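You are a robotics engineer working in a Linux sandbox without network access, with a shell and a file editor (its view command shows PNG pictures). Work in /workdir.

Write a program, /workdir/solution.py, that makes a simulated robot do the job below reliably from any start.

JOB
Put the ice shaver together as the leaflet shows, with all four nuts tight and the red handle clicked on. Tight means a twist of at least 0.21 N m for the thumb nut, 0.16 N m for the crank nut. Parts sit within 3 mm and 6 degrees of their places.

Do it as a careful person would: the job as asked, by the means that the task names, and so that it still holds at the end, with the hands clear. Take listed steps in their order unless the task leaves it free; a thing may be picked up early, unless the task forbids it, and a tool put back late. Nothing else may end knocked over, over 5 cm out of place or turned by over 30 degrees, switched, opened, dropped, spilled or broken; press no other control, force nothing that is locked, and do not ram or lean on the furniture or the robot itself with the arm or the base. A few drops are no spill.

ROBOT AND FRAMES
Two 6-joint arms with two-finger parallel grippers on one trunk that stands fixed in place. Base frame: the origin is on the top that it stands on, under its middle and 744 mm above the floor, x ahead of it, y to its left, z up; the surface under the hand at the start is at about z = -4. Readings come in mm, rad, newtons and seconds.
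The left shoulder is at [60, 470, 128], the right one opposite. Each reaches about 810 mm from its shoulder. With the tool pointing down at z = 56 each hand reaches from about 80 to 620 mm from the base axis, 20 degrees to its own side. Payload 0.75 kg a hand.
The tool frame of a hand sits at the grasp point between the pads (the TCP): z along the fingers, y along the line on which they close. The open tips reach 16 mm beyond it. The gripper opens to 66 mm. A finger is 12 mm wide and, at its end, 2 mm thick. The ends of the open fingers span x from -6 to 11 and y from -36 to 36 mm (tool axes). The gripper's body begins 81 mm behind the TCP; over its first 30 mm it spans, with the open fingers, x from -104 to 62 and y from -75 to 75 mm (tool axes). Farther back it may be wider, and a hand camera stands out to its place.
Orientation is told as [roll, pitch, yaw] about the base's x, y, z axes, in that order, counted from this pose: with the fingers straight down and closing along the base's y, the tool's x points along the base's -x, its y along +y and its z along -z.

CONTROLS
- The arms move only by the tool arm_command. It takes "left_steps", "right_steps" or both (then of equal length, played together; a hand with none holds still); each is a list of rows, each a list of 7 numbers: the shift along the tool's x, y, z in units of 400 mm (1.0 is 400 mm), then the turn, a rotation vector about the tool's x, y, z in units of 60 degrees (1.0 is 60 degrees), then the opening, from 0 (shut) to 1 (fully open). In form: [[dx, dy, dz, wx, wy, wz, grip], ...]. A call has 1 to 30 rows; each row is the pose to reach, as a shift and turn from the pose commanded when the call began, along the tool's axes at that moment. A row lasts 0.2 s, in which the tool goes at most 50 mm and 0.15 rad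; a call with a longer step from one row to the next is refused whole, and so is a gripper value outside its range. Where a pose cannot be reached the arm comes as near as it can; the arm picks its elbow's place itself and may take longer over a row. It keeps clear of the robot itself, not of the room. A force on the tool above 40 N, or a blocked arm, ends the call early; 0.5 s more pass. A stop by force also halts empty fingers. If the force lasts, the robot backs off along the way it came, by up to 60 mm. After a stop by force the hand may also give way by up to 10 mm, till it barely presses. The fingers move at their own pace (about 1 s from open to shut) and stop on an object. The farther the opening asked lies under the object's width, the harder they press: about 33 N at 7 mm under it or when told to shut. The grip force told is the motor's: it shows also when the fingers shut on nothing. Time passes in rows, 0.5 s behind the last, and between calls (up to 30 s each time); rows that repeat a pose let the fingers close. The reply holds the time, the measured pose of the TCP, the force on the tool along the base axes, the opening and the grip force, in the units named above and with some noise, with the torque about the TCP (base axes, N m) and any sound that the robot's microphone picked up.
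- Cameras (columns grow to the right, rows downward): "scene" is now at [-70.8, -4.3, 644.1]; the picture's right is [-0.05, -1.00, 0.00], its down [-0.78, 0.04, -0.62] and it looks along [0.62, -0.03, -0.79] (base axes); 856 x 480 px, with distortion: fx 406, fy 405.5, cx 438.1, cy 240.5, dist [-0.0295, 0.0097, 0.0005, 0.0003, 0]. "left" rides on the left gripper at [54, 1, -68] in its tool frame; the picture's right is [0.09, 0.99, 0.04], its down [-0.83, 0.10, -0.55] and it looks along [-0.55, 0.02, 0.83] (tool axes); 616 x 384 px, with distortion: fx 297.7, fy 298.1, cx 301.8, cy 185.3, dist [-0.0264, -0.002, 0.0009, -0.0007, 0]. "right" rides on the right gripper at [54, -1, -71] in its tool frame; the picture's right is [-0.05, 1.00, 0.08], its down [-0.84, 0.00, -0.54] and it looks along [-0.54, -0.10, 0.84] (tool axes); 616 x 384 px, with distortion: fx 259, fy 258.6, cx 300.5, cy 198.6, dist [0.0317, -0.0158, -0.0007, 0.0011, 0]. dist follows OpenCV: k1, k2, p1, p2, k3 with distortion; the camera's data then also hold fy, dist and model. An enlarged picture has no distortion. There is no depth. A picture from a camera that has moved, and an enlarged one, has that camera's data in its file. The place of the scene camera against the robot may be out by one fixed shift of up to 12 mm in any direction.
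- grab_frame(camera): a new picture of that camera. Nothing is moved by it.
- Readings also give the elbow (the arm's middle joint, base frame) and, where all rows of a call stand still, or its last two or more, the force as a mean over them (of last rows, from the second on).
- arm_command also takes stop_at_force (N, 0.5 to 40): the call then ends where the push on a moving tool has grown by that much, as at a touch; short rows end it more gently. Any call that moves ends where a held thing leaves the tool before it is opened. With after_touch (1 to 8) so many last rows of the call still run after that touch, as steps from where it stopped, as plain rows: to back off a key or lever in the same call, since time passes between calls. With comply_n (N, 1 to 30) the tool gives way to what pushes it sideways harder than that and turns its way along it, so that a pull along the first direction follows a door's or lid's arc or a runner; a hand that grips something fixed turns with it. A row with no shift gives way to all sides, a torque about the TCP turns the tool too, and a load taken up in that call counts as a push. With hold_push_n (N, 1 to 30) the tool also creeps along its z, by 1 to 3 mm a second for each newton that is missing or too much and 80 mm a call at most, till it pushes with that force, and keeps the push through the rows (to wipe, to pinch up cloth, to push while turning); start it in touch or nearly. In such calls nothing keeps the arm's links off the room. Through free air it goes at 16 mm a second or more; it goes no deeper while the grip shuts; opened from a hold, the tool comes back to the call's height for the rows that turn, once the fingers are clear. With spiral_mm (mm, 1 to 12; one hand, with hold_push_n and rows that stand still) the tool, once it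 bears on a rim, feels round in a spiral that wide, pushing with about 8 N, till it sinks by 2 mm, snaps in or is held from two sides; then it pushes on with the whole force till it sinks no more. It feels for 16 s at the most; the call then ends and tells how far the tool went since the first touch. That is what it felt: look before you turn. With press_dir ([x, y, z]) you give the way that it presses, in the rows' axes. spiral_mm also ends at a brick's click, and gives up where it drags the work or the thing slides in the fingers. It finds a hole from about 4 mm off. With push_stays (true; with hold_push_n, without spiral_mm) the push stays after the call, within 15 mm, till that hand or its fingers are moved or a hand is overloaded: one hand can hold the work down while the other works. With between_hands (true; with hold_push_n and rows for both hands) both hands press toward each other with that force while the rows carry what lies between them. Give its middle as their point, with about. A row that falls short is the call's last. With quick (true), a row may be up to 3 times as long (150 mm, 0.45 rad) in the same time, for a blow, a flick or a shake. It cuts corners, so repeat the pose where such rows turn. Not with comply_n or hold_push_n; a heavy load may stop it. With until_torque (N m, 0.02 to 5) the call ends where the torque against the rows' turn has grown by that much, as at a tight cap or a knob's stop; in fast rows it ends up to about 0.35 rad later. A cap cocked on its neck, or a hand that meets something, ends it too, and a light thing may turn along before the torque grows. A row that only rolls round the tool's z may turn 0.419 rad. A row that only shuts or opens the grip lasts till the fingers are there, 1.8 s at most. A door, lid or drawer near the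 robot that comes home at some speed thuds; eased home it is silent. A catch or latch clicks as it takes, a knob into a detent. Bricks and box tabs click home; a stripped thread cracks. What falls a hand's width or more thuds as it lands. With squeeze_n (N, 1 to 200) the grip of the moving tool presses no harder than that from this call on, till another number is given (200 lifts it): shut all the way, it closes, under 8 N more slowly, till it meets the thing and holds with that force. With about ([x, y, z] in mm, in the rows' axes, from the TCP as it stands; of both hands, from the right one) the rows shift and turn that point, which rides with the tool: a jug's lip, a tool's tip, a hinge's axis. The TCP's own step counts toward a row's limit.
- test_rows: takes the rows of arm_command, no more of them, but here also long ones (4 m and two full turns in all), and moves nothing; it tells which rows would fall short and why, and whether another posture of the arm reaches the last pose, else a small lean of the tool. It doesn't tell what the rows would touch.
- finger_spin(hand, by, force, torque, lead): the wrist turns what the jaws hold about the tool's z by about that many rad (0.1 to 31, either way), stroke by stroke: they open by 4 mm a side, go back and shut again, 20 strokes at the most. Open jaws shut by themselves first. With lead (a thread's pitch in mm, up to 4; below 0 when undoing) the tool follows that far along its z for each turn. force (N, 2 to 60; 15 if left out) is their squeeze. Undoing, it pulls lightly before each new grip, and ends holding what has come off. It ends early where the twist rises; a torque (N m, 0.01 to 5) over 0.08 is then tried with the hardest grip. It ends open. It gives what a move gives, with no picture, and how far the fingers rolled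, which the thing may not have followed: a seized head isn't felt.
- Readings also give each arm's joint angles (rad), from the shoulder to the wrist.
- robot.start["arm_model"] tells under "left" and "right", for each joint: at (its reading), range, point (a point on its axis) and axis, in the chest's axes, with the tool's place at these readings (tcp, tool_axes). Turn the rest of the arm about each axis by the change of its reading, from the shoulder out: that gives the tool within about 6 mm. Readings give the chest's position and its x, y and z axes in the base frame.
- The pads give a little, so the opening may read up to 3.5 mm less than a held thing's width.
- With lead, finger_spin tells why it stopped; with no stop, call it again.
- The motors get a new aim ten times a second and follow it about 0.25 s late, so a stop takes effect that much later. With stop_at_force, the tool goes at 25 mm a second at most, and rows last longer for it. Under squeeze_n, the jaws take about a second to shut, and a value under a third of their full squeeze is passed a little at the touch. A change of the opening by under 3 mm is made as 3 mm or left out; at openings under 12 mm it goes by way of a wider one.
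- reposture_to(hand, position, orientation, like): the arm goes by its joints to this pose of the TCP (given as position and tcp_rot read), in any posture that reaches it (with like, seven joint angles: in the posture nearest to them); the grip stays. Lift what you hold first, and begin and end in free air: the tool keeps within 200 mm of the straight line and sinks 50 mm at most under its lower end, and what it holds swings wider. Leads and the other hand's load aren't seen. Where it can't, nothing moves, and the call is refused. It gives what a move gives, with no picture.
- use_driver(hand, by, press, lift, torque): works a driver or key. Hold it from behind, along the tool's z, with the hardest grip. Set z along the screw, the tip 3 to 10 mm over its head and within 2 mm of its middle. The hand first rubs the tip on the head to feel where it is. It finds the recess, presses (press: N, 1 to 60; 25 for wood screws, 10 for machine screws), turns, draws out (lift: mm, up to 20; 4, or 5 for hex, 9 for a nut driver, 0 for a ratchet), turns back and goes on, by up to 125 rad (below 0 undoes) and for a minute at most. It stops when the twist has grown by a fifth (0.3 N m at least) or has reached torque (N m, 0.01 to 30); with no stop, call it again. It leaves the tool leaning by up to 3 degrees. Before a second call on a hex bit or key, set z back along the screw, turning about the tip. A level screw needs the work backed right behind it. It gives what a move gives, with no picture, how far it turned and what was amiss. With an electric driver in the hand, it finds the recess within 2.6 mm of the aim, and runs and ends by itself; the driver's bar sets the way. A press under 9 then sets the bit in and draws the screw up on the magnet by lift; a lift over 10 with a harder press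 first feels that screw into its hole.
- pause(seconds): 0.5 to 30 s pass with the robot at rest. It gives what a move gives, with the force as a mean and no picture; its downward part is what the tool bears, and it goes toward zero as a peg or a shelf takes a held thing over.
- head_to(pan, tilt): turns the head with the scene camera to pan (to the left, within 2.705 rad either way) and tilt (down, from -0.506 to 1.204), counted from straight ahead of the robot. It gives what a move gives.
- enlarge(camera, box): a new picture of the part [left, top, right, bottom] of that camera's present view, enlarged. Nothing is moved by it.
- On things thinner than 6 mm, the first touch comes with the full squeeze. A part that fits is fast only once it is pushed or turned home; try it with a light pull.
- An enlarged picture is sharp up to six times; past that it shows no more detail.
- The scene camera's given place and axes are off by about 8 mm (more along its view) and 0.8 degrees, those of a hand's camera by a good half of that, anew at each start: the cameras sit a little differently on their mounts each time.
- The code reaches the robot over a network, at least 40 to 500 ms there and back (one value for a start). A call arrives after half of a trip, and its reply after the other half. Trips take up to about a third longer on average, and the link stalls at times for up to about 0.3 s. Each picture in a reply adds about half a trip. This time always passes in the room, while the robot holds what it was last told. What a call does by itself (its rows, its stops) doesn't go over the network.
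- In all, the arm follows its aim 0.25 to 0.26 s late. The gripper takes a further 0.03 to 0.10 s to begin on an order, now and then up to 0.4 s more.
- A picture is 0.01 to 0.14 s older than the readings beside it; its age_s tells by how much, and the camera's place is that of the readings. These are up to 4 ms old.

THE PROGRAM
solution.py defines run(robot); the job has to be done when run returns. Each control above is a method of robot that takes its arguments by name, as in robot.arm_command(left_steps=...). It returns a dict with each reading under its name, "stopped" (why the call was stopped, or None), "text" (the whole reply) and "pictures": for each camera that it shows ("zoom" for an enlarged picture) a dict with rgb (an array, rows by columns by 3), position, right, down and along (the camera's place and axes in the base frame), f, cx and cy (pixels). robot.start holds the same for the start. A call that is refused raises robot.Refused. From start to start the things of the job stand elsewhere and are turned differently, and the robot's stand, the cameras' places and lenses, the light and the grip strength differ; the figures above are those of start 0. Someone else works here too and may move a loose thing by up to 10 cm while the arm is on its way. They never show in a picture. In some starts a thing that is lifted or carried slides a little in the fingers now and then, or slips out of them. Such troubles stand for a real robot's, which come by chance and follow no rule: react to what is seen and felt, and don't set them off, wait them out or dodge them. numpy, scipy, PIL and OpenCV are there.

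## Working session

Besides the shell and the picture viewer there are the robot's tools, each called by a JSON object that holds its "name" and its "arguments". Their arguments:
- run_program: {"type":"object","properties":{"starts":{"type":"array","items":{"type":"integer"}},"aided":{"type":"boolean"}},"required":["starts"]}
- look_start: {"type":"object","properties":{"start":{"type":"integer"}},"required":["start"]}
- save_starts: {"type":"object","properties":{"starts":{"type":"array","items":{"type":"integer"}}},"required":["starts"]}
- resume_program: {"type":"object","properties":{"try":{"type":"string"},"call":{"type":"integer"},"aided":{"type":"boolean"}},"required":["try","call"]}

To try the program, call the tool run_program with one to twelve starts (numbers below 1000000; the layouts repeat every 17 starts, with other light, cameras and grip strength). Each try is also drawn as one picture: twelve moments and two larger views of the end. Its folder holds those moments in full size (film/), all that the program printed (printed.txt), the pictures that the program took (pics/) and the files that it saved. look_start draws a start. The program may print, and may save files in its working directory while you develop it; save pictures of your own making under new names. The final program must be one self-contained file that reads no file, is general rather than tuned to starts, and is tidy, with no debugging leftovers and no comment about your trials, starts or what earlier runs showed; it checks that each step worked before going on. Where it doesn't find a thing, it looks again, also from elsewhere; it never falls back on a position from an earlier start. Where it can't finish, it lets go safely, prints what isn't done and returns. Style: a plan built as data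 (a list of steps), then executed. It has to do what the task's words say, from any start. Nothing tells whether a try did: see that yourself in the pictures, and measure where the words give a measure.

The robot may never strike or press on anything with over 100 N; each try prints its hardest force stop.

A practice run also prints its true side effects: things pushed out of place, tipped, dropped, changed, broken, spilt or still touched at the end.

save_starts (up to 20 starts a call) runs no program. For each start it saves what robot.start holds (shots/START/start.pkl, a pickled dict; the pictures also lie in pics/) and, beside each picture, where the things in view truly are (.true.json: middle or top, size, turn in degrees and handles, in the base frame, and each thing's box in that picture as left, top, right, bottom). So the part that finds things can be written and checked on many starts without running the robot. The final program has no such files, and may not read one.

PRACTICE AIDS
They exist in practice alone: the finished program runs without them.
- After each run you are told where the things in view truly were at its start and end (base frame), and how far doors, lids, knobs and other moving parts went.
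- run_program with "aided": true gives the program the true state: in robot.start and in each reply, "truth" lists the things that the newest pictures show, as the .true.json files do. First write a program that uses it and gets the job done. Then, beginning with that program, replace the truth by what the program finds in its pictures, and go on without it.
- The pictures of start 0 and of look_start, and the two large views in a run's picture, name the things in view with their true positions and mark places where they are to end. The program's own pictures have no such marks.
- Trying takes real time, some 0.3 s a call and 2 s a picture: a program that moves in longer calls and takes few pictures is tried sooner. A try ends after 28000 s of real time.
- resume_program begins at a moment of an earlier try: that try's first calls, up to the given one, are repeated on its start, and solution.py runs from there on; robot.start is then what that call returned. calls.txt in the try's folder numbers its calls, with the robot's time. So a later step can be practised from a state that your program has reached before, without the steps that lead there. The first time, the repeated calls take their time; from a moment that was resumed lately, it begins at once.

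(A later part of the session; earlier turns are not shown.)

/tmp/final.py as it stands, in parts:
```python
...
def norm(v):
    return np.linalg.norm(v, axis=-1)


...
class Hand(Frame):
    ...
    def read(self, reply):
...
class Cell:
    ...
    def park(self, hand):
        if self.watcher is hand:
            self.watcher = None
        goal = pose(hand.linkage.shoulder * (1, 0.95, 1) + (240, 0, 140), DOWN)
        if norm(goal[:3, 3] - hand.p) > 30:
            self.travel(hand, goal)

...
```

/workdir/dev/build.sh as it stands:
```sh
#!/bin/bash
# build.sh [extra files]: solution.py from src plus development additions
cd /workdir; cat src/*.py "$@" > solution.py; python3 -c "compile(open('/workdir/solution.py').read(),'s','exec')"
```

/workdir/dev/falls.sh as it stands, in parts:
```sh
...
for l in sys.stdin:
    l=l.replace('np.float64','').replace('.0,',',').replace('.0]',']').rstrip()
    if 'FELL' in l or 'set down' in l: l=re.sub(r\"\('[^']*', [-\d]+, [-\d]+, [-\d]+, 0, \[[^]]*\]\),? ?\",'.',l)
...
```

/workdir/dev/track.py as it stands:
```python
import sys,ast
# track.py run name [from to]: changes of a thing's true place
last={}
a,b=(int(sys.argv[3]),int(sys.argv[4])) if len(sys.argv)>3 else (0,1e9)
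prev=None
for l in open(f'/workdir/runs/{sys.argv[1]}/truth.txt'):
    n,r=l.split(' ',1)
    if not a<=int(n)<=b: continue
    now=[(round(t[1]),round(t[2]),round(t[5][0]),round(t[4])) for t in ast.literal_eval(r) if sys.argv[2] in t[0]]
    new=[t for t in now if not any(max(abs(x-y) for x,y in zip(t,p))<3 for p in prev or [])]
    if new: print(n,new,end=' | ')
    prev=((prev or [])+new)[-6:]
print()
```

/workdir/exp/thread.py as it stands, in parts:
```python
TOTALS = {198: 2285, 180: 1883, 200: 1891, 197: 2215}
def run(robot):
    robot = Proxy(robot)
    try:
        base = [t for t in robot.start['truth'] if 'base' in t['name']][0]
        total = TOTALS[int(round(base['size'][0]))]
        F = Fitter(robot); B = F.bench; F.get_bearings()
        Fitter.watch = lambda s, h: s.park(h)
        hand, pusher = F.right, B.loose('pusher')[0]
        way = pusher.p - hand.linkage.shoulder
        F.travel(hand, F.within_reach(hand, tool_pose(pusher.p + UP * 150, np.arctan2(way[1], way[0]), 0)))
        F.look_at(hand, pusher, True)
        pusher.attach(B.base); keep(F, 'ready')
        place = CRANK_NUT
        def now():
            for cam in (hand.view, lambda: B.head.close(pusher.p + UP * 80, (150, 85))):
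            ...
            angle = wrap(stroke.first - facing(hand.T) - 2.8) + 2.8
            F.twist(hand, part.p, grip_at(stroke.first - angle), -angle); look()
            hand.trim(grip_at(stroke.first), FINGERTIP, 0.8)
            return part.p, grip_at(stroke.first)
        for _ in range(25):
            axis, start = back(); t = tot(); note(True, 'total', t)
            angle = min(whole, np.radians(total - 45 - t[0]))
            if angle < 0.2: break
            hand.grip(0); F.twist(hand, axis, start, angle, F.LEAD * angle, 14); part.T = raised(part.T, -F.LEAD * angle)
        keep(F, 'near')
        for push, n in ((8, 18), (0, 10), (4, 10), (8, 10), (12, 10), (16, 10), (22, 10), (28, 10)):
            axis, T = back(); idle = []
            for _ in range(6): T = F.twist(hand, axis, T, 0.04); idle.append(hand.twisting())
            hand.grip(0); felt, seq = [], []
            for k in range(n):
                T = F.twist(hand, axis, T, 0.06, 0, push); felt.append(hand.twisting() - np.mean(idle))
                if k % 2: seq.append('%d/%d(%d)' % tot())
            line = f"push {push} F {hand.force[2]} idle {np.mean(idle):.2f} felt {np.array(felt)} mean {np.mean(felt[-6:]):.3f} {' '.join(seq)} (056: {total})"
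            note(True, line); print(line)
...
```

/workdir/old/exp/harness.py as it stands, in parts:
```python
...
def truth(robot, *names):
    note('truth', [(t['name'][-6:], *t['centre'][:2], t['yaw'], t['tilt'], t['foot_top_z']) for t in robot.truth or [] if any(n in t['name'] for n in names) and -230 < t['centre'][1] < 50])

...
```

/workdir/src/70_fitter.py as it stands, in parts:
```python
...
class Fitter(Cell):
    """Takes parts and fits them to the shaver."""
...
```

```bash
cd /workdir; python3 - <<'E'
import ast,re
T={'105':2507,'107':1883,'108':1981,'109':2077,'111':2141,'112':2155,'113':1891,'114':2215,'115':2331}
D={}
for s,t in T.items():
    for l in open(f'runs/056_start{s}/truth.txt'):
        r=[x for x in ast.literal_eval(l.split(' ',1)[1]) if 'base' in x[0]]
        if r: D[(r[0][1],r[0][2],r[0][3])]=t; print(s,r[0]); break
src=open('exp/thread.py').read()
src=re.sub(r'TOTALS = .*',f'TOTALS = {D}',src,1)
src=src.replace("total = TOTALS[int(round(base['size'][0]))]","total = TOTALS[min(TOTALS, key=lambda k: norm(np.subtract(k, [*base['centre'][:2], base['yaw']])))]")
src=src.replace("Fitter.watch = lambda s, h: s.park(h)","Fitter.watch = lambda s, h: s.park(h); Fitter.expect_near = lambda *a: None")
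src=src.replace("((8, 18), (0, 10), (4, 10), (8, 10), (12, 10), (16, 10), (22, 10), (28, 10))","((8, 18),)")
src=src.replace("F.LEAD * angle, 14)","F.LEAD * angle, 9)")
open('exp/thread.py','w').write(src)
E
dev/build.sh exp/harness.py exp/thread.py; grep "total" runs/057_start107/notes.txt
```

```text
105 ('aver base', 381.0, -70.0, -82.0, 0, [-3.0, 123.0])
107 ('aver base', 319.0, -98.0, -99.0, 0, [-3.0, 108.0])
108 ('aver base', 357.0, -116.0, -77.0, 0, [-2.0, 111.0])
109 ('aver base', 381.0, -116.0, -87.0, 0, [-6.0, 121.0])
111 ('aver base', 340.0, -78.0, -103.0, 0, [-5.0, 109.0])
112 ('aver base', 297.0, -100.0, -106.0, 0, [-10.0, 102.0])
113 ('aver base', 323.0, -98.0, -100.0, 0, [-3.0, 120.0])
114 ('aver base', 351.0, -100.0, -88.0, 0, [-4.0, 118.0])
115 ('aver base', 352.0, -62.0, -79.0, 0, [-2.0, 111.0])
* [118] total (1.0, -134.0, 0)
* [129] total (282.0, -139.0, 0)
* [140] total (567.0, -141.0, 0)
* [152] total (853.0, -142.0, 0)
* [164] total (1137.0, -144.0, 0)
* [175] total (1422.0, -145.0, 0)
    axis, start = back(); t = tot(); note(True, 'total', t)
<stdin>:9: DeprecationWarning: 'count' is passed as positional argument
```

```bash
cd /workdir; python3 - <<'E'
import json,glob
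for d in sorted(glob.glob('shots/*'),key=lambda d:int(d.split('/')[1])):
    t=json.load(open(glob.glob(d+'/**/*scene*.true.json',recursive=True)[0])); t=t if isinstance(t,list) else t.get('things',t)
    print(d,[(x['centre'],x['yaw'],x['size'][0]) for x in t if 'base' in x['name']])
E
```

```text
shots/0 [([351.0, -42.0, 53.0], -94.0, 184.0)]
shots/1 [([332.0, -61.0, 63.0], -92.0, 203.0)]
shots/2 [([322.0, -89.0, 55.0], -97.0, 198.0)]
shots/3 [([381.0, -70.0, 60.0], -82.0, 204.0)]
shots/4 [([313.0, -34.0, 53.0], -104.0, 178.0)]
shots/5 [([319.0, -98.0, 52.0], -99.0, 180.0)]
shots/6 [([357.0, -115.0, 55.0], -77.0, 184.0)]
shots/7 [([381.0, -116.0, 58.0], -87.0, 205.0)]
shots/8 [([345.0, -134.0, 53.0], -92.0, 185.0)]
shots/9 [([340.0, -78.0, 52.0], -103.0, 184.0)]
shots/10 [([297.0, -100.0, 46.0], -106.0, 181.0)]
shots/11 [([323.0, -98.0, 58.0], -100.0, 200.0)]
shots/12 [([351.0, -100.0, 57.0], -88.0, 197.0)]
shots/13 [([352.0, -62.0, 55.0], -80.0, 183.0)]
shots/14 [([369.0, -111.0, 59.0], -85.0, 193.0)]
shots/15 [([280.0, -139.0, 56.0], -82.0, 192.0)]
shots/16 [([384.0, -79.0, 55.0], -104.0, 190.0)]
```

{"name": "run_program", "arguments": {"starts": [107,109,111,112,113], "aided": true}}

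```text
start 107: the program ran to its end; ended at 758 s after 438 calls; force stops 0; side effects: none; picture: runs/058_start107/film.png
truly, at the start (base frame, mm): shaver base middle [319.0, -98.0, 52.0], turned -99.0 degrees; steel ice cup middle [297.0, 83.0, 29.0], turned 44.0 degrees; shaver leg middle [459.0, 253.0, 42.0], turned 73.0 degrees; shaver leg middle [410.0, 271.0, 42.0], turned 41.0 degrees; shaver leg middle [359.0, 287.0, 42.0], turned -125.0 degrees; shaver deck middle [415.0, 142.0, 17.0], turned -92.0 degrees; grating disc middle [386.0, -311.0, 12.0], turned 160.0 degrees; ice chamber middle [366.0, -380.0, 34.0], turned 95.0 degrees; spiked pusher middle [371.0, -455.0, 61.0], turned -134.0 degrees; chamber head middle [303.0, -403.0, 15.0], turned 174.0 degrees; brass bush middle [315.0, -289.0, 15.0], turned 32.0 degrees; crank arm middle [251.0, -305.0, 24.0], turned -97.0 degrees; thumb nut middle [302.0, 272.0, 11.0], turned 42.0 degrees; thumb nut middle [319.0, 237.0, 11.0], turned 131.0 degrees; thumb nut middle [319.0, 170.0, 11.0], turned -129.0 degrees; crank nut middle [238.0, -411.0, 11.0], turned -25.0 degrees
truly, at the end (base frame, mm): shaver base middle [319.0, -98.0, 52.0], turned -99.0 degrees; steel ice cup middle [297.0, 83.0, 29.0], turned 44.0 degrees; shaver leg middle [459.0, 253.0, 42.0], turned 73.0 degrees; shaver leg middle [410.0, 271.0, 42.0], turned 41.0 degrees; shaver leg middle [359.0, 287.0, 42.0], turned -125.0 degrees; shaver deck middle [415.0, 142.0, 17.0], turned -92.0 degrees; grating disc middle [406.0, -316.0, 12.0], turned 162.0 degrees; ice chamber middle [388.0, -387.0, 34.0], turned 97.0 degrees; spiked pusher middle [428.0, -468.0, 20.0], turned -169.0 degrees; chamber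 head middle [325.0, -412.0, 15.0], turned 176.0 degrees; brass bush middle [334.0, -296.0, 15.0], turned 33.0 degrees; crank arm middle [271.0, -315.0, 24.0], turned -95.0 degrees; thumb nut middle [302.0, 272.0, 11.0], turned 42.0 degrees; thumb nut middle [319.0, 237.0, 11.0], turned 131.0 degrees; thumb nut middle [319.0, 170.0, 11.0], turned -129.0 degrees; crank nut middle [481.0, -471.0, 11.0], turned -83.0 degrees
push 8 F -1.2 idle 0.09 felt [ 0.    0.07  0.01  0.    0.02 -0.03 -0.04  0.    0.04  0.06  0.03  0.03  0.    0.05  0.02  0.04  0.02  0.04] mean 0.032 981/-169(100) 981/-169(100) 981/-169(100) 981/-169(100) 981/-169(100) 981/-169(100) 981/-169(100) 981/-169(100) 981/-169(100) (056: 1883)

start 109: the program ran to its end; ended at 362 s after 269 calls; force stops 0; side effects: none; picture: runs/058_start109/film.png
truly, at the start (base frame, mm): shaver base middle [381.0, -116.0, 58.0], turned -87.0 degrees; steel ice cup middle [439.0, -365.0, 31.0], turned -121.0 degrees; shaver leg middle [484.0, 248.0, 46.0], turned 137.0 degrees; shaver leg middle [422.0, 259.0, 46.0], turned 46.0 degrees; shaver leg middle [361.0, 294.0, 46.0], turned 57.0 degrees; shaver deck middle [435.0, 109.0, 17.0], turned 88.0 degrees; grating disc middle [458.0, -285.0, 12.0], turned -42.0 degrees; ice chamber middle [304.0, 48.0, 36.0], turned 178.0 degrees; spiked pusher middle [430.0, -474.0, 67.0], turned -129.0 degrees; chamber head middle [363.0, -410.0, 15.0], turned -99.0 degrees; brass bush middle [375.0, -280.0, 15.0], turned -24.0 degrees; crank arm middle [303.0, -301.0, 26.0], turned -95.0 degrees; thumb nut middle [301.0, 277.0, 11.0], turned -52.0 degrees; thumb nut middle [285.0, 201.0, 11.0], turned 94.0 degrees; thumb nut middle [302.0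, 141.0, 11.0], turned -110.0 degrees; crank nut middle [273.0, -410.0, 11.0], turned -52.0 degrees
truly, at the end (base frame, mm): shaver base middle [381.0, -116.0, 58.0], turned -87.0 degrees; steel ice cup middle [432.0, -368.0, 31.0], turned -123.0 degrees; shaver leg middle [484.0, 248.0, 46.0], turned 137.0 degrees; shaver leg middle [422.0, 259.0, 46.0], turned 46.0 degrees; shaver leg middle [361.0, 294.0, 46.0], turned 57.0 degrees; shaver deck middle [435.0, 109.0, 17.0], turned 88.0 degrees; grating disc middle [453.0, -288.0, 12.0], turned -44.0 degrees; ice chamber middle [304.0, 48.0, 36.0], turned 178.0 degrees; spiked pusher middle [417.0, -479.0, 67.0], turned -170.0 degrees; chamber head middle [354.0, -409.0, 15.0], turned -101.0 degrees; brass bush middle [370.0, -279.0, 15.0], turned -26.0 degrees; crank arm middle [297.0, -299.0, 26.0], turned -97.0 degrees; thumb nut middle [301.0, 277.0, 11.0], turned -52.0 degrees; thumb nut middle [285.0, 201.0, 11.0], turned 94.0 degrees; thumb nut middle [302.0, 141.0, 11.0], turned -110.0 degrees; crank nut middle [417.0, -479.0, 127.0], turned 46.0 degrees
push 8 F -1.1 idle 0.09 felt [ 0.03 -0.01  0.03 -0.03  0.04  0.02 -0.01 -0.01 -0.01 -0.02 -0.02  0.   -0.07  0.02 -0.05  0.05  0.01 -0.03] mean -0.011 2021/-168(4) 2021/-169(5) 2021/-169(5) 2021/-169(6) 2021/-169(6) 2021/-169(6) 2021/-169(6) 2020/-170(7) 2020/-170(7) (056: 2077)

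start 111: the program ran to its end; ended at 373 s after 274 calls; force stops 0; side effects: none; picture: runs/058_start111/film.png
truly, at the start (base frame, mm): shaver base middle [340.0, -78.0, 52.0], turned -103.0 degrees; steel ice cup middle [298.0, 88.0, 28.0], turned -3.0 degrees; shaver leg middle [468.0, 264.0, 42.0], turned 37.0 degrees; shaver leg middle [415.0, 274.0, 42.0], turned 167.0 degrees; shaver leg middle [354.0, 279.0, 42.0], turned 61.0 degrees; shaver deck middle [427.0, 132.0, 16.0], turned -153.0 degrees; grating disc middle [334.0, -315.0, 11.0], turned 130.0 degrees; ice chamber middle [410.0, -312.0, 33.0], turned 11.0 degrees; spiked pusher middle [392.0, -394.0, 61.0], turned -10.0 degrees; chamber head middle [413.0, -231.0, 14.0], turned 62.0 degrees; brass bush middle [345.0, -258.0, 14.0], turned -125.0 degrees; crank arm middle [280.0, -256.0, 24.0], turned -94.0 degrees; thumb nut middle [276.0, -364.0, 10.0], turned 16.0 degrees; thumb nut middle [295.0, 251.0, 10.0], turned -129.0 degrees; thumb nut middle [316.0, 174.0, 10.0], turned 1.0 degrees; crank nut middle [287.0, 293.0, 10.0], turned -129.0 degrees
truly, at the end (base frame, mm): shaver base middle [340.0, -78.0, 52.0], turned -103.0 degrees; steel ice cup middle [298.0, 88.0, 28.0], turned -2.0 degrees; shaver leg middle [467.0, 264.0, 42.0], turned 37.0 degrees; shaver leg middle [414.0, 274.0, 42.0], turned 167.0 degrees; shaver leg middle [353.0, 279.0, 42.0], turned 62.0 degrees; shaver deck middle [427.0, 133.0, 16.0], turned -152.0 degrees; grating disc middle [330.0, -315.0, 11.0], turned 129.0 degrees; ice chamber middle [407.0, -314.0, 33.0], turned 10.0 degrees; spiked pusher middle [392.0, -395.0, 61.0], turned -33.0 degrees; chamber head middle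 [411.0, -233.0, 14.0], turned 61.0 degrees; brass bush middle [342.0, -259.0, 14.0], turned -126.0 degrees; crank arm middle [278.0, -255.0, 24.0], turned -95.0 degrees; thumb nut middle [271.0, -363.0, 10.0], turned 15.0 degrees; thumb nut middle [294.0, 251.0, 10.0], turned -129.0 degrees; thumb nut middle [316.0, 174.0, 10.0], turned 1.0 degrees; crank nut middle [392.0, -395.0, 114.0], turned 98.0 degrees
push 8 F 11.4 idle 0.07 felt [ 0.09  0.03  0.09 -0.    0.01  0.05  0.06  0.07  0.08  0.15  0.18  0.21  0.28  0.31  0.32  0.3   0.25  0.34] mean 0.299 2103/-25(0) 2109/-25(0) 2116/-25(0) 2123/-25(0) 2129/-26(0) 2135/-26(0) 2141/-27(0) 2147/-28(0) 2149/-33(0) (056: 2141)

start 112: the program ran to its end; ended at 589 s after 417 calls; force stops 0; side effects: none; picture: runs/058_start112/film.png
truly, at the start (base frame, mm): shaver base middle [297.0, -100.0, 46.0], turned -106.0 degrees; steel ice cup middle [298.0, 80.0, 23.0], turned -92.0 degrees; shaver leg middle [467.0, 259.0, 36.0], turned -75.0 degrees; shaver leg middle [418.0, 271.0, 36.0], turned 132.0 degrees; shaver leg middle [379.0, 280.0, 36.0], turned -7.0 degrees; shaver deck middle [416.0, 135.0, 10.0], turned 65.0 degrees; grating disc middle [299.0, -395.0, 6.0], turned -115.0 degrees; ice chamber middle [381.0, -395.0, 27.0], turned 39.0 degrees; spiked pusher middle [372.0, -485.0, 55.0], turned 154.0 degrees; chamber head middle [390.0, -312.0, 8.0], turned -100.0 degrees; brass bush middle [309.0, -321.0, 9.0], turned 40.0 degrees; crank arm middle [254.0, -320.0, 18.0], turned -96.0 degrees; thumb nut middle [309.0, 276.0, 5.0], turned -109.0 degrees; thumb nut middle [318.0, 201.0, 5.0], turned -156.0 degrees; thumb nut middle [311.0, 160.0, 5.0], turned 42.0 degrees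; crank nut middle [234.0, -425.0, 5.0], turned 35.0 degrees
truly, at the end (base frame, mm): shaver base middle [297.0, -100.0, 46.0], turned -106.0 degrees; steel ice cup middle [298.0, 80.0, 23.0], turned -92.0 degrees; shaver leg middle [467.0, 259.0, 36.0], turned -75.0 degrees; shaver leg middle [418.0, 271.0, 36.0], turned 132.0 degrees; shaver leg middle [379.0, 280.0, 36.0], turned -7.0 degrees; shaver deck middle [416.0, 135.0, 10.0], turned 65.0 degrees; grating disc middle [316.0, -401.0, 6.0], turned -110.0 degrees; ice chamber middle [398.0, -394.0, 27.0], turned 44.0 degrees; spiked pusher middle [301.0, -438.0, 17.0], turned 93.0 degrees; chamber head middle [400.0, -310.0, 8.0], turned -95.0 degrees; brass bush middle [320.0, -326.0, 9.0], turned 45.0 degrees; crank arm middle [265.0, -329.0, 18.0], turned -91.0 degrees; thumb nut middle [309.0, 276.0, 5.0], turned -109.0 degrees; thumb nut middle [318.0, 201.0, 5.0], turned -156.0 degrees; thumb nut middle [311.0, 160.0, 5.0], turned 42.0 degrees; crank nut middle [248.0, -417.0, 12.0], turned 73.0 degrees
push 8 F 2.7 idle 0.11 felt [ 0.03 -0.03 -0.    0.01 -0.01  0.01  0.03 -0.02 -0.03 -0.02  0.01  0.01  0.02  0.04 -0.    0.03  0.02  0.01] mean 0.019 471/93(95) 471/93(95) 471/93(95) 471/93(95) 471/93(95) 471/93(95) 471/93(95) 471/93(95) 471/93(95) (056: 2155)

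start 113: the program ran to its end; ended at 776 s after 505 calls; force stops 0; side effects: none; picture: runs/058_start113/film.png
truly, at the start (base frame, mm): shaver base middle [323.0, -98.0, 58.0], turned -100.0 degrees; steel ice cup middle [268.0, 84.0, 32.0], turned -10.0 degrees; shaver leg middle [457.0, 283.0, 47.0], turned -84.0 degrees; shaver leg middle [424.0, 290.0, 47.0], turned -18.0 degrees; shaver leg middle [379.0, 281.0, 47.0], turned -130.0 degrees; shaver deck middle [396.0, 137.0, 19.0], turned 96.0 degrees; grating disc middle [362.0, -254.0, 13.0], turned 112.0 degrees; ice chamber middle [362.0, -342.0, 38.0], turned 145.0 degrees; spiked pusher middle [376.0, -443.0, 68.0], turned -10.0 degrees; chamber head middle [297.0, -378.0, 17.0], turned -8.0 degrees; brass bush middle [302.0, -262.0, 17.0], turned 166.0 degrees; crank arm middle [235.0, -291.0, 27.0], turned -88.0 degrees; thumb nut middle [290.0, 295.0, 13.0], turned -25.0 degrees; thumb nut middle [216.0, -400.0, 13.0], turned -103.0 degrees; thumb nut middle [287.0, 170.0, 13.0], turned -51.0 degrees; crank nut middle [283.0, 248.0, 13.0], turned 170.0 degrees
truly, at the end (base frame, mm): shaver base middle [323.0, -98.0, 58.0], turned -100.0 degrees; steel ice cup middle [268.0, 84.0, 32.0], turned -10.0 degrees; shaver leg middle [457.0, 283.0, 47.0], turned -84.0 degrees; shaver leg middle [424.0, 290.0, 47.0], turned -18.0 degrees; shaver leg middle [379.0, 281.0, 47.0], turned -130.0 degrees; shaver deck middle [396.0, 137.0, 19.0], turned 96.0 degrees; grating disc middle [361.0, -254.0, 13.0], turned 111.0 degrees; ice chamber middle [361.0, -341.0, 38.0], turned 144.0 degrees; spiked pusher middle [381.0, -454.0, 67.0], turned -11.0 degrees; chamber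 head middle [295.0, -376.0, 17.0], turned -9.0 degrees; brass bush middle [302.0, -261.0, 17.0], turned 165.0 degrees; crank arm middle [234.0, -289.0, 27.0], turned -89.0 degrees; thumb nut middle [290.0, 295.0, 13.0], turned -25.0 degrees; thumb nut middle [214.0, -398.0, 13.0], turned -103.0 degrees; thumb nut middle [287.0, 170.0, 13.0], turned -51.0 degrees; crank nut middle [393.0, -475.0, 125.0], turned 1.0 degrees
push 8 F -2.0 idle 0.12 felt [-0.01 -0.02 -0.03 -0.    0.   -0.02 -0.01 -0.01  0.03 -0.04 -0.   -0.05 -0.01 -0.01  0.01 -0.    0.    0.02] mean 0.000 485/-11(23) 485/-11(23) 485/-11(23) 485/-11(23) 485/-11(23) 485/-11(23) 485/-11(23) 485/-11(23) 485/-11(23) (056: 1891)
```

```bash
cd /workdir; grep -n "STATE" runs/056_start118/notes.txt | head -12 | cut -c1-90; awk '/STATE put leg 2/{p=1} p' runs/056_start118/notes.txt | grep -v "  fit\|tray \[" | sed 's/np.float64//g; s/  */ /g' | head -75 | cut -c1-190; python3 dev/track.py 056_start118 'haver leg' | head -30 | cut -c1-200
```

```text
31:  [61] === STATE find the parts t 109.1 cpu 53 MB 264
59:  [120] === STATE put the cup into the base t 173.6 cpu 61 MB 264
99:  [210] === STATE put leg 1 over its rod t 283.8 cpu 70 MB 264
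121:  [261] === STATE put leg 2 over its rod t 343.7 cpu 75 MB 264
133:  [297] === STATE trouble t 394.0 cpu 82 MB 264
145:  [322] === STATE trouble t 425.0 cpu 87 MB 308
252:  [391] === STATE trouble t 485.0 cpu 108 MB 308
381:  [500] === STATE trouble t 589.5 cpu 136 MB 308
414:  [591] === STATE put leg 3 over its rod t 700.2 cpu 147 MB 317
437:  [636] === STATE trouble t 761.1 cpu 156 MB 317
466:  [707] === STATE trouble t 847.2 cpu 172 MB 317
496:  [772] === STATE trouble t 922.8 cpu 188 MB 317
 [261] === STATE put leg 2 over its rod t 343.7 cpu 75 MB 264
 [267] localise left 0.04 0.58 [ 0.09 -0.02 0.15 -0.03 -0.06 0.08]
* [270] in place? leg [0.22 0.17] False
 [276] localise right 0.04 0.71 [-0.25 0.38 0.31 0.03 -0.01 0.03]
 [280] localise right 0.04 0.67 [-0.12 -0.28 0.18 0.03 0.06 0.03]
 [283] localise right 0.04 0.64 [-0.62 0.36 0.17 0.02 0.01 0.12]
 [287] localise right 0.04 0.64 [ 0.1 0.02 -0.59 -0.18 -0.04 0.02]
 [291] localise right 0.04 0.66 [ 0.13 0.13 0.63 0.15 -0.04 -0.03]
* [292] found leg 0.53 [499.8 -95.81 -7.23] 0 {0: 0.53}
 [292] choose 3.51 ('right', array([10., 15., 60.]), Care(margin=6, shallow=0, room=1.5))
* [297] search leg [0. 0.16 0.59 0.59] [-7.62 -8.92 -8.94 -0. 0. -0. ]
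* [297] seen leg [0.14 0.76]
 [297] === STATE trouble t 394.0 cpu 82 MB 264
* [297] TROUBLE put leg 3 over its rod 'the leg is not where it was') ['mount', 'fetch', 'pick', 'look_at'] None
 [310] shaver [0.8, 0.8, 0.8] [-0.04 -0.09 -0. 0.01 0.01 -0.01]
 [311] choose 4.39 ('right', array([ 0., -15., 45.]), Care(margin=6, shallow=0, room=1.5))
* [316] search leg [0.43 0.64 0.51 0.23] [-15.44 1.43 -3.21 0. -0. 0. ]
* [316] seen leg [0.41 0.69]
 [319] seen leg [0.67 0.72]
 [320] at grasp leg 1.22 [-1.15 1.13 -1.22 0.11 0. -0.01]
 [322] gripped 8.1 19.95 32.5
 [322] === STATE trouble t 425.0 cpu 87 MB 308
* [322] TROUBLE put leg 3 over its rod 'the fingers missed the leg') ['mount', 'fetch', 'pick'] None
 [336] shaver [0.79, 0.79, 0.79] [-0.2 -0.12 0. -0. 0. 0.12]
 [337] choose inf None
 [337] choose inf None
 [338] choose inf None
 [338] choose inf None
 [339] choose inf None
 [339] choose inf None
 [340] choose inf None
 [340] choose inf None
 [341] choose inf None
 [341] choose inf None
 [342] choose inf None
 [342] choose inf None
 [343] choose inf None
 [343] choose inf None
 [344] choose inf None
 [344] choose inf None
 [345] choose inf None
 [345] choose inf None
 [346] choose inf None
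 [346] choose inf None
 [347] choose inf None
 [347] choose inf None
 [348] choose inf None
 [348] choose inf None
 [349] choose inf None
 [349] choose inf None
 [350] choose inf None
 [350] choose inf None
 [351] choose inf None
 [351] choose inf None
 [352] choose inf None
 [352] choose inf None
 [352] choose inf None
 [352] choose inf None
 [353] choose inf None
 [353] choose inf None
 [354] choose inf None
 [354] choose inf None
 [355] choose inf None
 [355] choose inf None
 [356] choose inf None
 [356] choose inf None
 [357] choose inf None
 [357] choose inf None
 [358] choose inf None
 [358] choose inf None
 [359] choose inf None
 [359] choose inf None
 [360] choose inf None
 [360] choose inf None
 [361] choose inf None
1 [(470, 309, 5, 0), (424, 298, 5, 0), (368, 272, 5, 0)] | 137 [(368, 272, 35, 1)] | 140 [(130, 1, 36, 0)] | 143 [(132, 5, 4, 0)] | 144 [(132, 4, -3, 0)] | 145 [(470, 309, 5, 0)] | 146 [(424, 298, 5, 
```

```bash
cd /workdir; head -31 runs/056_start118/notes.txt | grep -v localise | sed 's/np.float64//g; s/  */ /g' | cut -c1-160; sed -n '/^class Bench/,/def missing/p' src/50_bench.py; sed -n 1,84p src/50_bench.py; cat dev/sv.py; ls runs/056_start118/pics | head -40 | tr '\n' ' '
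```

```text
 [8] camera right [0.91, 0.91, 0.48] [ 0.97 2.78 -3.77 0. -0.01 -0. ]
 [16] camera left [0.93, 0.41, 0.34] [ 4.18 0.64 3.87 -0.01 0. -0. ]
 [27] found head 0.7 [ 395.44 -368.01 1.41] 0 {0: 0.7}
 [27] found deck 0.67 [466.4 169.46 3.02] 0 {0: 0.67}
 [27] found disc 0.6 [ 466.72 -283.96 4.31] 0 {0: 0.6}
 [27] found chamber 0.56 [ 471.29 -387.77 1.92] 0 {0: 0.56}
 [27] found leg 0.75 [379.41 265.65 4.14] 0 {0: 0.75}
 [27] found bush 0.7 [ 400.43 -279.28 3.68] 0 {0: 0.7}
 [27] found thumb nut 0.67 [ 339.82 -381.74 6.53] 0 {0: 0.67}
 [27] found thumb nut 0.64 [294.1 208.31 6.96] 0 {0: 0.64}
 [27] found thumb nut 0.64 [292.39 267.4 6.12] 0 {0: 0.64}
 [27] found crank nut 0.63 [315.75 133.22 9.62] 0 {0: 0.63}
 [27] found crank 0.61 [ 336.75 -271.19 8.42] 0 {0: 0.61}
 [27] found cup 0.61 [316.65 64.17 7.55] 0 {0: 0.61}
 [27] found handle 0.56 [ 328.72 -477.27 3.98] 0 {0: 0.56}
 [27] found leg 0.56 [434.6 290.84 4.7 ] 0 {0: 0.56}
 [27] found pusher 0.55 [ 469.52 -453.44 6.14] 0 {0: 0.55}
 [28] tray [0.56 0.62 0.35 0.23 0.24] [23.27 -5.17 -0. -0. -0. 3.64]
 [28] tray [0.64 0.64 0.37 0.31 0.28] [ 7.6 6.97 -0. -0. 0. 1.11]
* [61] size 99.73 table -5.21 parts 16
 [61] === STATE find the parts t 109.1 cpu 53 MB 264
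class Bench:
    """What is known of the table and of the parts on it, in the frame of the levelled scene camera."""

    GAZE = {"pan": -0.17, "tilt": 0.94}
    AREA = np.array([(40, -620), (600, 460)])
    PLAIN, FAINT = 0.4, 0.35

    def __init__(self, robot):
        self.robot = robot
        self.head = Camera(robot, "scene", camera_pose(robot.start["pictures"]["scene"]))
        self.size, self.table = 1.0, -4.0
        self.base, self.parts, self.trays = None, [], []
        self.homes, self.fixtures, self.first_pictures = [], [], []

    def search(self, kind, views, area, size, hiders=(), lean=0):
        """Places in an area at which the views show a part of this kind, at this lean: (score, part), best first."""
        R = turn((0, np.radians(lean), 0))
        probe = Part(kind, pose(R=R), size)
        grid, height = min(probe.shape.ball[1] / 10, 4.0) if probe.period else 2.5, self.ground(probe, TRAY)
        yaws = np.radians(np.arange(0, probe.period or 1, 6.0))
        counts = np.ceil((area[1] - area[0]) / 80)
        cell = (area[1] - area[0]) / counts
        peaks = []
        for index in np.ndindex(*counts.astype(int)):
            probe.T = pose((*(area[0] + cell * np.add(index, 0.5)), height), R)
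            peaks += scan(views, probe, cell / 2, grid, yaws)
        found = []
        for _, T in sorted(peaks, key=lambda peak: -peak[0])[:40]:
            part, ray = Part(kind, T, size), T[:3, 3] - views[0].camera.p
            part.T[:3, 3] += ray * (self.ground(part, self.floor(part.middle) if self.trays else TRAY) - part.p[2]) / ray[2]
            view = best_view(views, part.middle)
            fit([(view, [part], [part, *hiders])], [part.sliding(4, 1 if self.trays else 4)], (5, 3, 2))
            found.append((likeness(view, part, hiders) * (1.0 if part.looks_right(views) else 0.4), part))
        return sorted(found, key=lambda item: -item[0])

    def rescale(self, factor):
        """Grows the whole scene about the camera, which leaves its pictures as they are."""
        eye = self.head.p
        self.size *= factor
        self.table = eye[2] + factor * (self.table - eye[2])
        for body in self.parts + self.trays:
            body.T[:3, 3] = eye + factor * (body.p - eye)
            body.size = self.size

    def level(self, views, told):
        """Fits the camera's lean and the parts' size, given that the parts stand on a level table."""
        for part in self.parts:
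            ray = part.p - self.head.p
            part.T[:3, 3] += ray * (self.table + part.looks.level * self.size - part.p[2]) / ray[2]
        loose = [Loose(self.head, [25] * 3 + [0.015] * 3, told)] + [part.sliding(20, 0.3) for part in self.parts]
        fit([(view, self.parts, self.parts) for view in views], loose, (5, 3, 2, 1.5))
        shift = told[:3, 3] - self.head.p
        for frame in [self.head] + self.parts:
            frame.T[:3, 3] += shift
        table, self.table = self.table, self.table + shift[2]
        self.rescale((table - told[2, 3]) / (self.table - told[2, 3]))

    def admit(self, found, least):
        """Adds those of the scored parts that are missing and have room, the best first."""
        for score, part in sorted(found, key=lambda item: -item[0]):
            if score > least and self.missing(part.kind) and not any(part.overlaps(other) for other in self.parts):
                self.parts.append(part)
                note(score < 0.5 or self.trays, "found", part.kind, score, part.p, round(lean_of(part.T) * 57.3), {round(lean_of(p.T) * 57.3): round(s, 2) for s, p in sorted(found, key=lambda item: item[0]) if p.kind == part.kind and norm(p.middle - part.middle) < 50})

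    def gather(self, kinds, views):
        """Adds the missing parts of these kinds that are seen standing."""
        self.admit([item for kind in filter(self.missing, kinds)
                    for item in self.search(kind, views, self.AREA, self.size, self.parts)], self.PLAIN)

    def strays(self, kind, views, news, hiders):
        """Where a missing part may be, at its first place or where the pictures have changed: (evidence, part)."""
        searches = [(news, self.AREA, lean) for lean in (0, *(WAISTS[kind].rests if kind in WAISTS else ()))]
        searches += [(views, T[:2, 3] + [[-15], [15]], 0) for name, T in self.homes if name == kind]
        for pictures, area, lean in searches:
            for _, part in self.search(kind, pictures, area, self.size, hiders, lean)[:6]:
                view = best_view(views, part.middle)
                askew = part.settle(view, hiders)
                fresh = likeness(best_view(pictures, part.middle), part, hiders)
                if fresh > 0.3 and likeness(view, part, hiders) > self.FAINT and part.looks_right(views):
                    yield (fresh - 0.25) * (1 - askew) * len(view.edges(part, [part, *hiders], 3.0)[0]), part

    def missing(self, kind):
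# ---------------------------------------------------------------- the bench

def is_coloured(rgb, name):
    hsv = cv2.cvtColor(rgb.reshape(1, -1, 3) / 255, cv2.COLOR_RGB2HSV).reshape(rgb.shape)
    hue, saturation, value = np.moveaxis(hsv, -1, 0)
    return {
        None: value >= 0,
        "teal": (abs(hue - 170) < 45) & (saturation > 0.25),
        "yellow": (abs(hue - 54) < 32) & (saturation > 0.3),
        "red": (abs(wrap(hue, 360)) < 25) & (saturation > 0.45),
        "pale": (saturation < 0.38) & (value > 0.3),
        "black": (saturation < 0.45) & (value < 0.42),
    }[name]


class Part(Body):
    """A part of the shaver. One that has strayed from where it was put may lean on something, or have fallen over."""

    fallen = strayed = False

    def __init__(self, kind, T, size):
        super().__init__(SHAPES[kind], T, size)
        self.kind, self.looks, self.fallen = kind, LOOKS[kind], lean_of(T) > 0.5
        if self.lying:
            self.shape = LYING_SHAPES[kind]

    @property
    def hold(self):
        return (WAISTS if self.fallen else HOLDS)[self.kind]

    @property
    def waist(self):
        return UP * self.hold.height * self.size

    @property
    def lying(self):
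        return self.fallen and lean_of(self.T) < 2.75

    @property
    def period(self):
        """The turn about the upright after which the part looks the same (degrees), or 0 if it is round."""
        return 360 if self.lying else self.looks.period

    def patch(self):
        """Points at which the part shows its colour."""
        radius, height = self.looks.patch
        return self.middle + circle(12) * 5 if self.fallen else self.to_world(circle(12) * radius + UP * height)

    def looks_right(self, views, shifts=(0, 0, 0)):
        """Whether the views show the part's colour where it is, or would be after each shift."""
        patch = self.patch()
        return is_coloured(best_view(views, patch.mean(0)).colour(patch + np.expand_dims(shifts, -2)), self.looks.colour)

    def overhang(self, R):
        """How far the part reaches below its foot when it is turned like this."""
        return max(-(self.shape.points() @ R[2, :3]).min() * self.size, 0)

    def overlaps(self, other):
        depth = 7 if self.strayed else 1.5
        return (min(norm(self.p - other.p) - 15, norm(self.middle - other.middle) - 12) < 0
                or any(a.gap(b.to_world(b.shape.corners)) < -depth for a, b in ((self, other), (other, self))))

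    def point_along(self, axis):
        """Turns the part about its waist until its axis runs this way."""
        about = carry(self.T, self.waist)
        self.T = pose(about, turn(np.cross(self.T[:3, 2], unit(axis)))) @ pose(-about) @ self.T

    def settle(self, view, hiders):
        """Takes the part as strayed, and lets it lean if that fits the picture clearly better. Tells by how much."""
        start, score, self.strayed = self.T, likeness(view, self, hiders), True
        pivot = Frame(pose(self.middle))
        self.attach(pivot)
        fit([(view, [self], [self, *hiders])], [Loose(pivot, [3, 3, 2, 0.15, 0.15, 0.1])], (4, 3, 2, 1.2))
        self.attach(None)
        if likeness(view, self, hiders) < score + 0.04:
            self.T = start
        return abs(lean_of(self.T) - lean_of(start))

    def sliding(self, spread, lift=0.05):
        """This part as a loose frame that stays on its face."""
        swivel = spread / 50 if self.period else 1e-4
        root = np.kron(np.eye(2), self.T[:3, :3].T) * [spread, spread, lift, 1e-4, 1e-4, swivel]
        return Loose(self, root @ root.T)

exec(open('/workdir/dev/tools.py').read())
import json,resource
DEG=1
def note(l,*a):
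    if l or a[0]=="found" and a[2]<.53: print(*a)
class Fake:
    def __init__(s,D): s.D=D; s.start=D['start']; s.i=0
    def head_to(s,**k): pass
    def grab_frame(s,camera): return {'pictures':{'scene':s.D['wide']}}
    def enlarge(s,camera,box): s.i+=1; return {'pictures':{'zoom':s.D['tiles'][(s.i-1)%len(s.D['tiles'])]}}
for a in sys.argv[1:]:
    i=int(a); t=time.time()
    B=Bench(Fake(pickle.load(open(f'runs/008_start{i}/log.pkl','rb')))); B.survey()
    print(i,len(B.parts),round(B.size,3),round(time.time()-t),resource.getrusage(0).ru_maxrss//1000)
    for k in LOOKS:
        if B.missing(k):
            vs=B.tiles()
            for s,p in B.search(k,vs,B.AREA,B.size,B.parts)[:5]: print('missing',k,round(s,2),p.p,[o.kind for o in B.parts if p.overlaps(o)], best_view(vs,p.middle).colour(p.to_world(circle(12)*p.looks.patch[0]+UP*p.looks.patch[1])))
000_left.json 000_left.png 000_right.json 000_right.png 000_scene.json 000_scene.png 005_right.json 005_right.png 007_right.json 007_right.png 009_right.json 009_right.png 014_left.json 014_left.png 016_left.json 016_left.png 019_left.json 019_left.png 021_scene.json 021_scene.png 022_zoom.json 022_zoom.png 023_zoom.json 023_zoom.png 024_zoom.json 024_zoom.png 025_zoom.json 025_zoom.png 026_zoom.json 026_zoom.png 027_zoom.json 027_zoom.png 028_zoom.json 028_zoom.png 029_zoom.json 029_zoom.png 030_zoom.json 030_zoom.png 031_scene.json 031_scene.png 
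```

```bash
cd /workdir; awk '/\[361\] choose/{p=1} /STATE put leg 3/{print; exit} p' runs/056_start118/notes.txt | grep -v "  fit\|tray \[\|choose inf\|localise\|search\|STATE tr" | sed 's/np.float64//g; s/  */ /g' | cut -c1-150 | tail -42; python3 - <<'E'
import cv2,numpy as np
a=cv2.imread('/workdir/runs/056_start118/pics/028_zoom.png'); b=cv2.imread('/workdir/runs/056_start118/pics/025_zoom.png'); print(a.shape)
cv2.imwrite('/workdir/dev/a.jpg',np.vstack([a,b]))
E
```

```text
 [382] choose 6.41 ('right', array([10., 60., 60.]), Care(margin=2.5, shallow=2, room=-3))
 [387] seen leg [0.6 0.57]
 [390] seen leg [0.6 0.59]
* [391] !! arm_command ['stopped in row 9 (right hand): the force on the tool passed its limit at 42 N (the readings are from after the stop); the com
* [391] TROUBLE put leg 3 over its rod 'the right arm stopped: stopped in row 9 (right hand): the force on the tool passed its limit at 42 N (the read
 [406] shaver [0.79, 0.79, 0.79] [-0.21 0.11 0.01 -0. 0. 0.01]
 [452] choose 3.54 ('right', array([ 0., 165., 45.]), Care(margin=2.5, shallow=2, room=-3))
 [458] seen leg [0.65 0.75]
 [461] seen leg [0.66 0.71]
 [462] at grasp leg -0.42 [-0.22 0.64 0.41 -0.47 -0.11 0.11]
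 [463] gripped 17.8 19.95 33.0
 [466] held leg [0.42 0.28]
 [476] held leg [0.39 0.51 0.29]
 [482] held leg [0.43 0.5 0.32]
 [482] over the gate ('base', 102) [ 0.33 0.56 110.41] 0.28
 [492] held leg [0.43 0.55 0.5 ]
* [492] down leg [-0.56 0.57 4.21] 0.49
 [496] held leg [0.45 0.57 0.49]
* [496] down leg [-0.05 0.03 3.57] 0.35
 [500] held leg [0.65 0.72 0.63]
* [500] down leg [-0.95 -0.3 3.7 ] 1.0
* [500] TROUBLE put leg 3 over its rod 'the leg does not go home') ['mount', 'insert'] None
 [515] shaver [0.72, 0.57, 0.57] [-0. -0.17 0. -0. 0.02 -0.13]
 [525] held leg [0.7 0. ]
 [527] set down [-0.09 0.38 0.72] 0.2 [('er leg', 470.0, 309.0, -155.0, 0, [5.0, 85.0]), ('er leg', 363.0, -7.0, -147.0, 0, [13.0, 93.0]), ('er leg', 
 [533] choose 1.5 ('right', array([ 0., 75., 45.]), Care(margin=6, shallow=0, room=1.5))
 [539] seen leg [0.77 0.47]
 [542] seen leg [0.78 0.17]
 [543] at grasp leg -0.22 [ 0.9 -0.77 0.21 -0.06 -0.28 -0.34]
 [544] gripped 17.8 19.95 32.9
 [547] held leg [0.72 0.37]
 [556] held leg [0.69 0.79 0.45]
 [561] held leg [0.71 0.77 0.44]
 [561] over the gate ('base', 102) [ 0.16 0.69 107.87] 0.19
 [568] held leg [0.72 0.77 0.42]
 [568] over the gate ('base', 102) [ -0.95 -0.56 108.89] 0.22
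 [575] held leg [0.72 0.78 0.43]
 [575] over the gate ('base', 102) [ -1.1 -0.71 109.93] 0.29
 [585] held leg [0.7 0.76 0.63]
 [585] down leg [-0.17 -0.64 0.86] 0.85
 [591] inspect leg [0.74 0.78 0.65] [-0.17 -0.64 0.83] 0.15
 [591] === STATE put leg 3 over its rod t 700.2 cpu 147 MB 317
(479, 856, 3)
```

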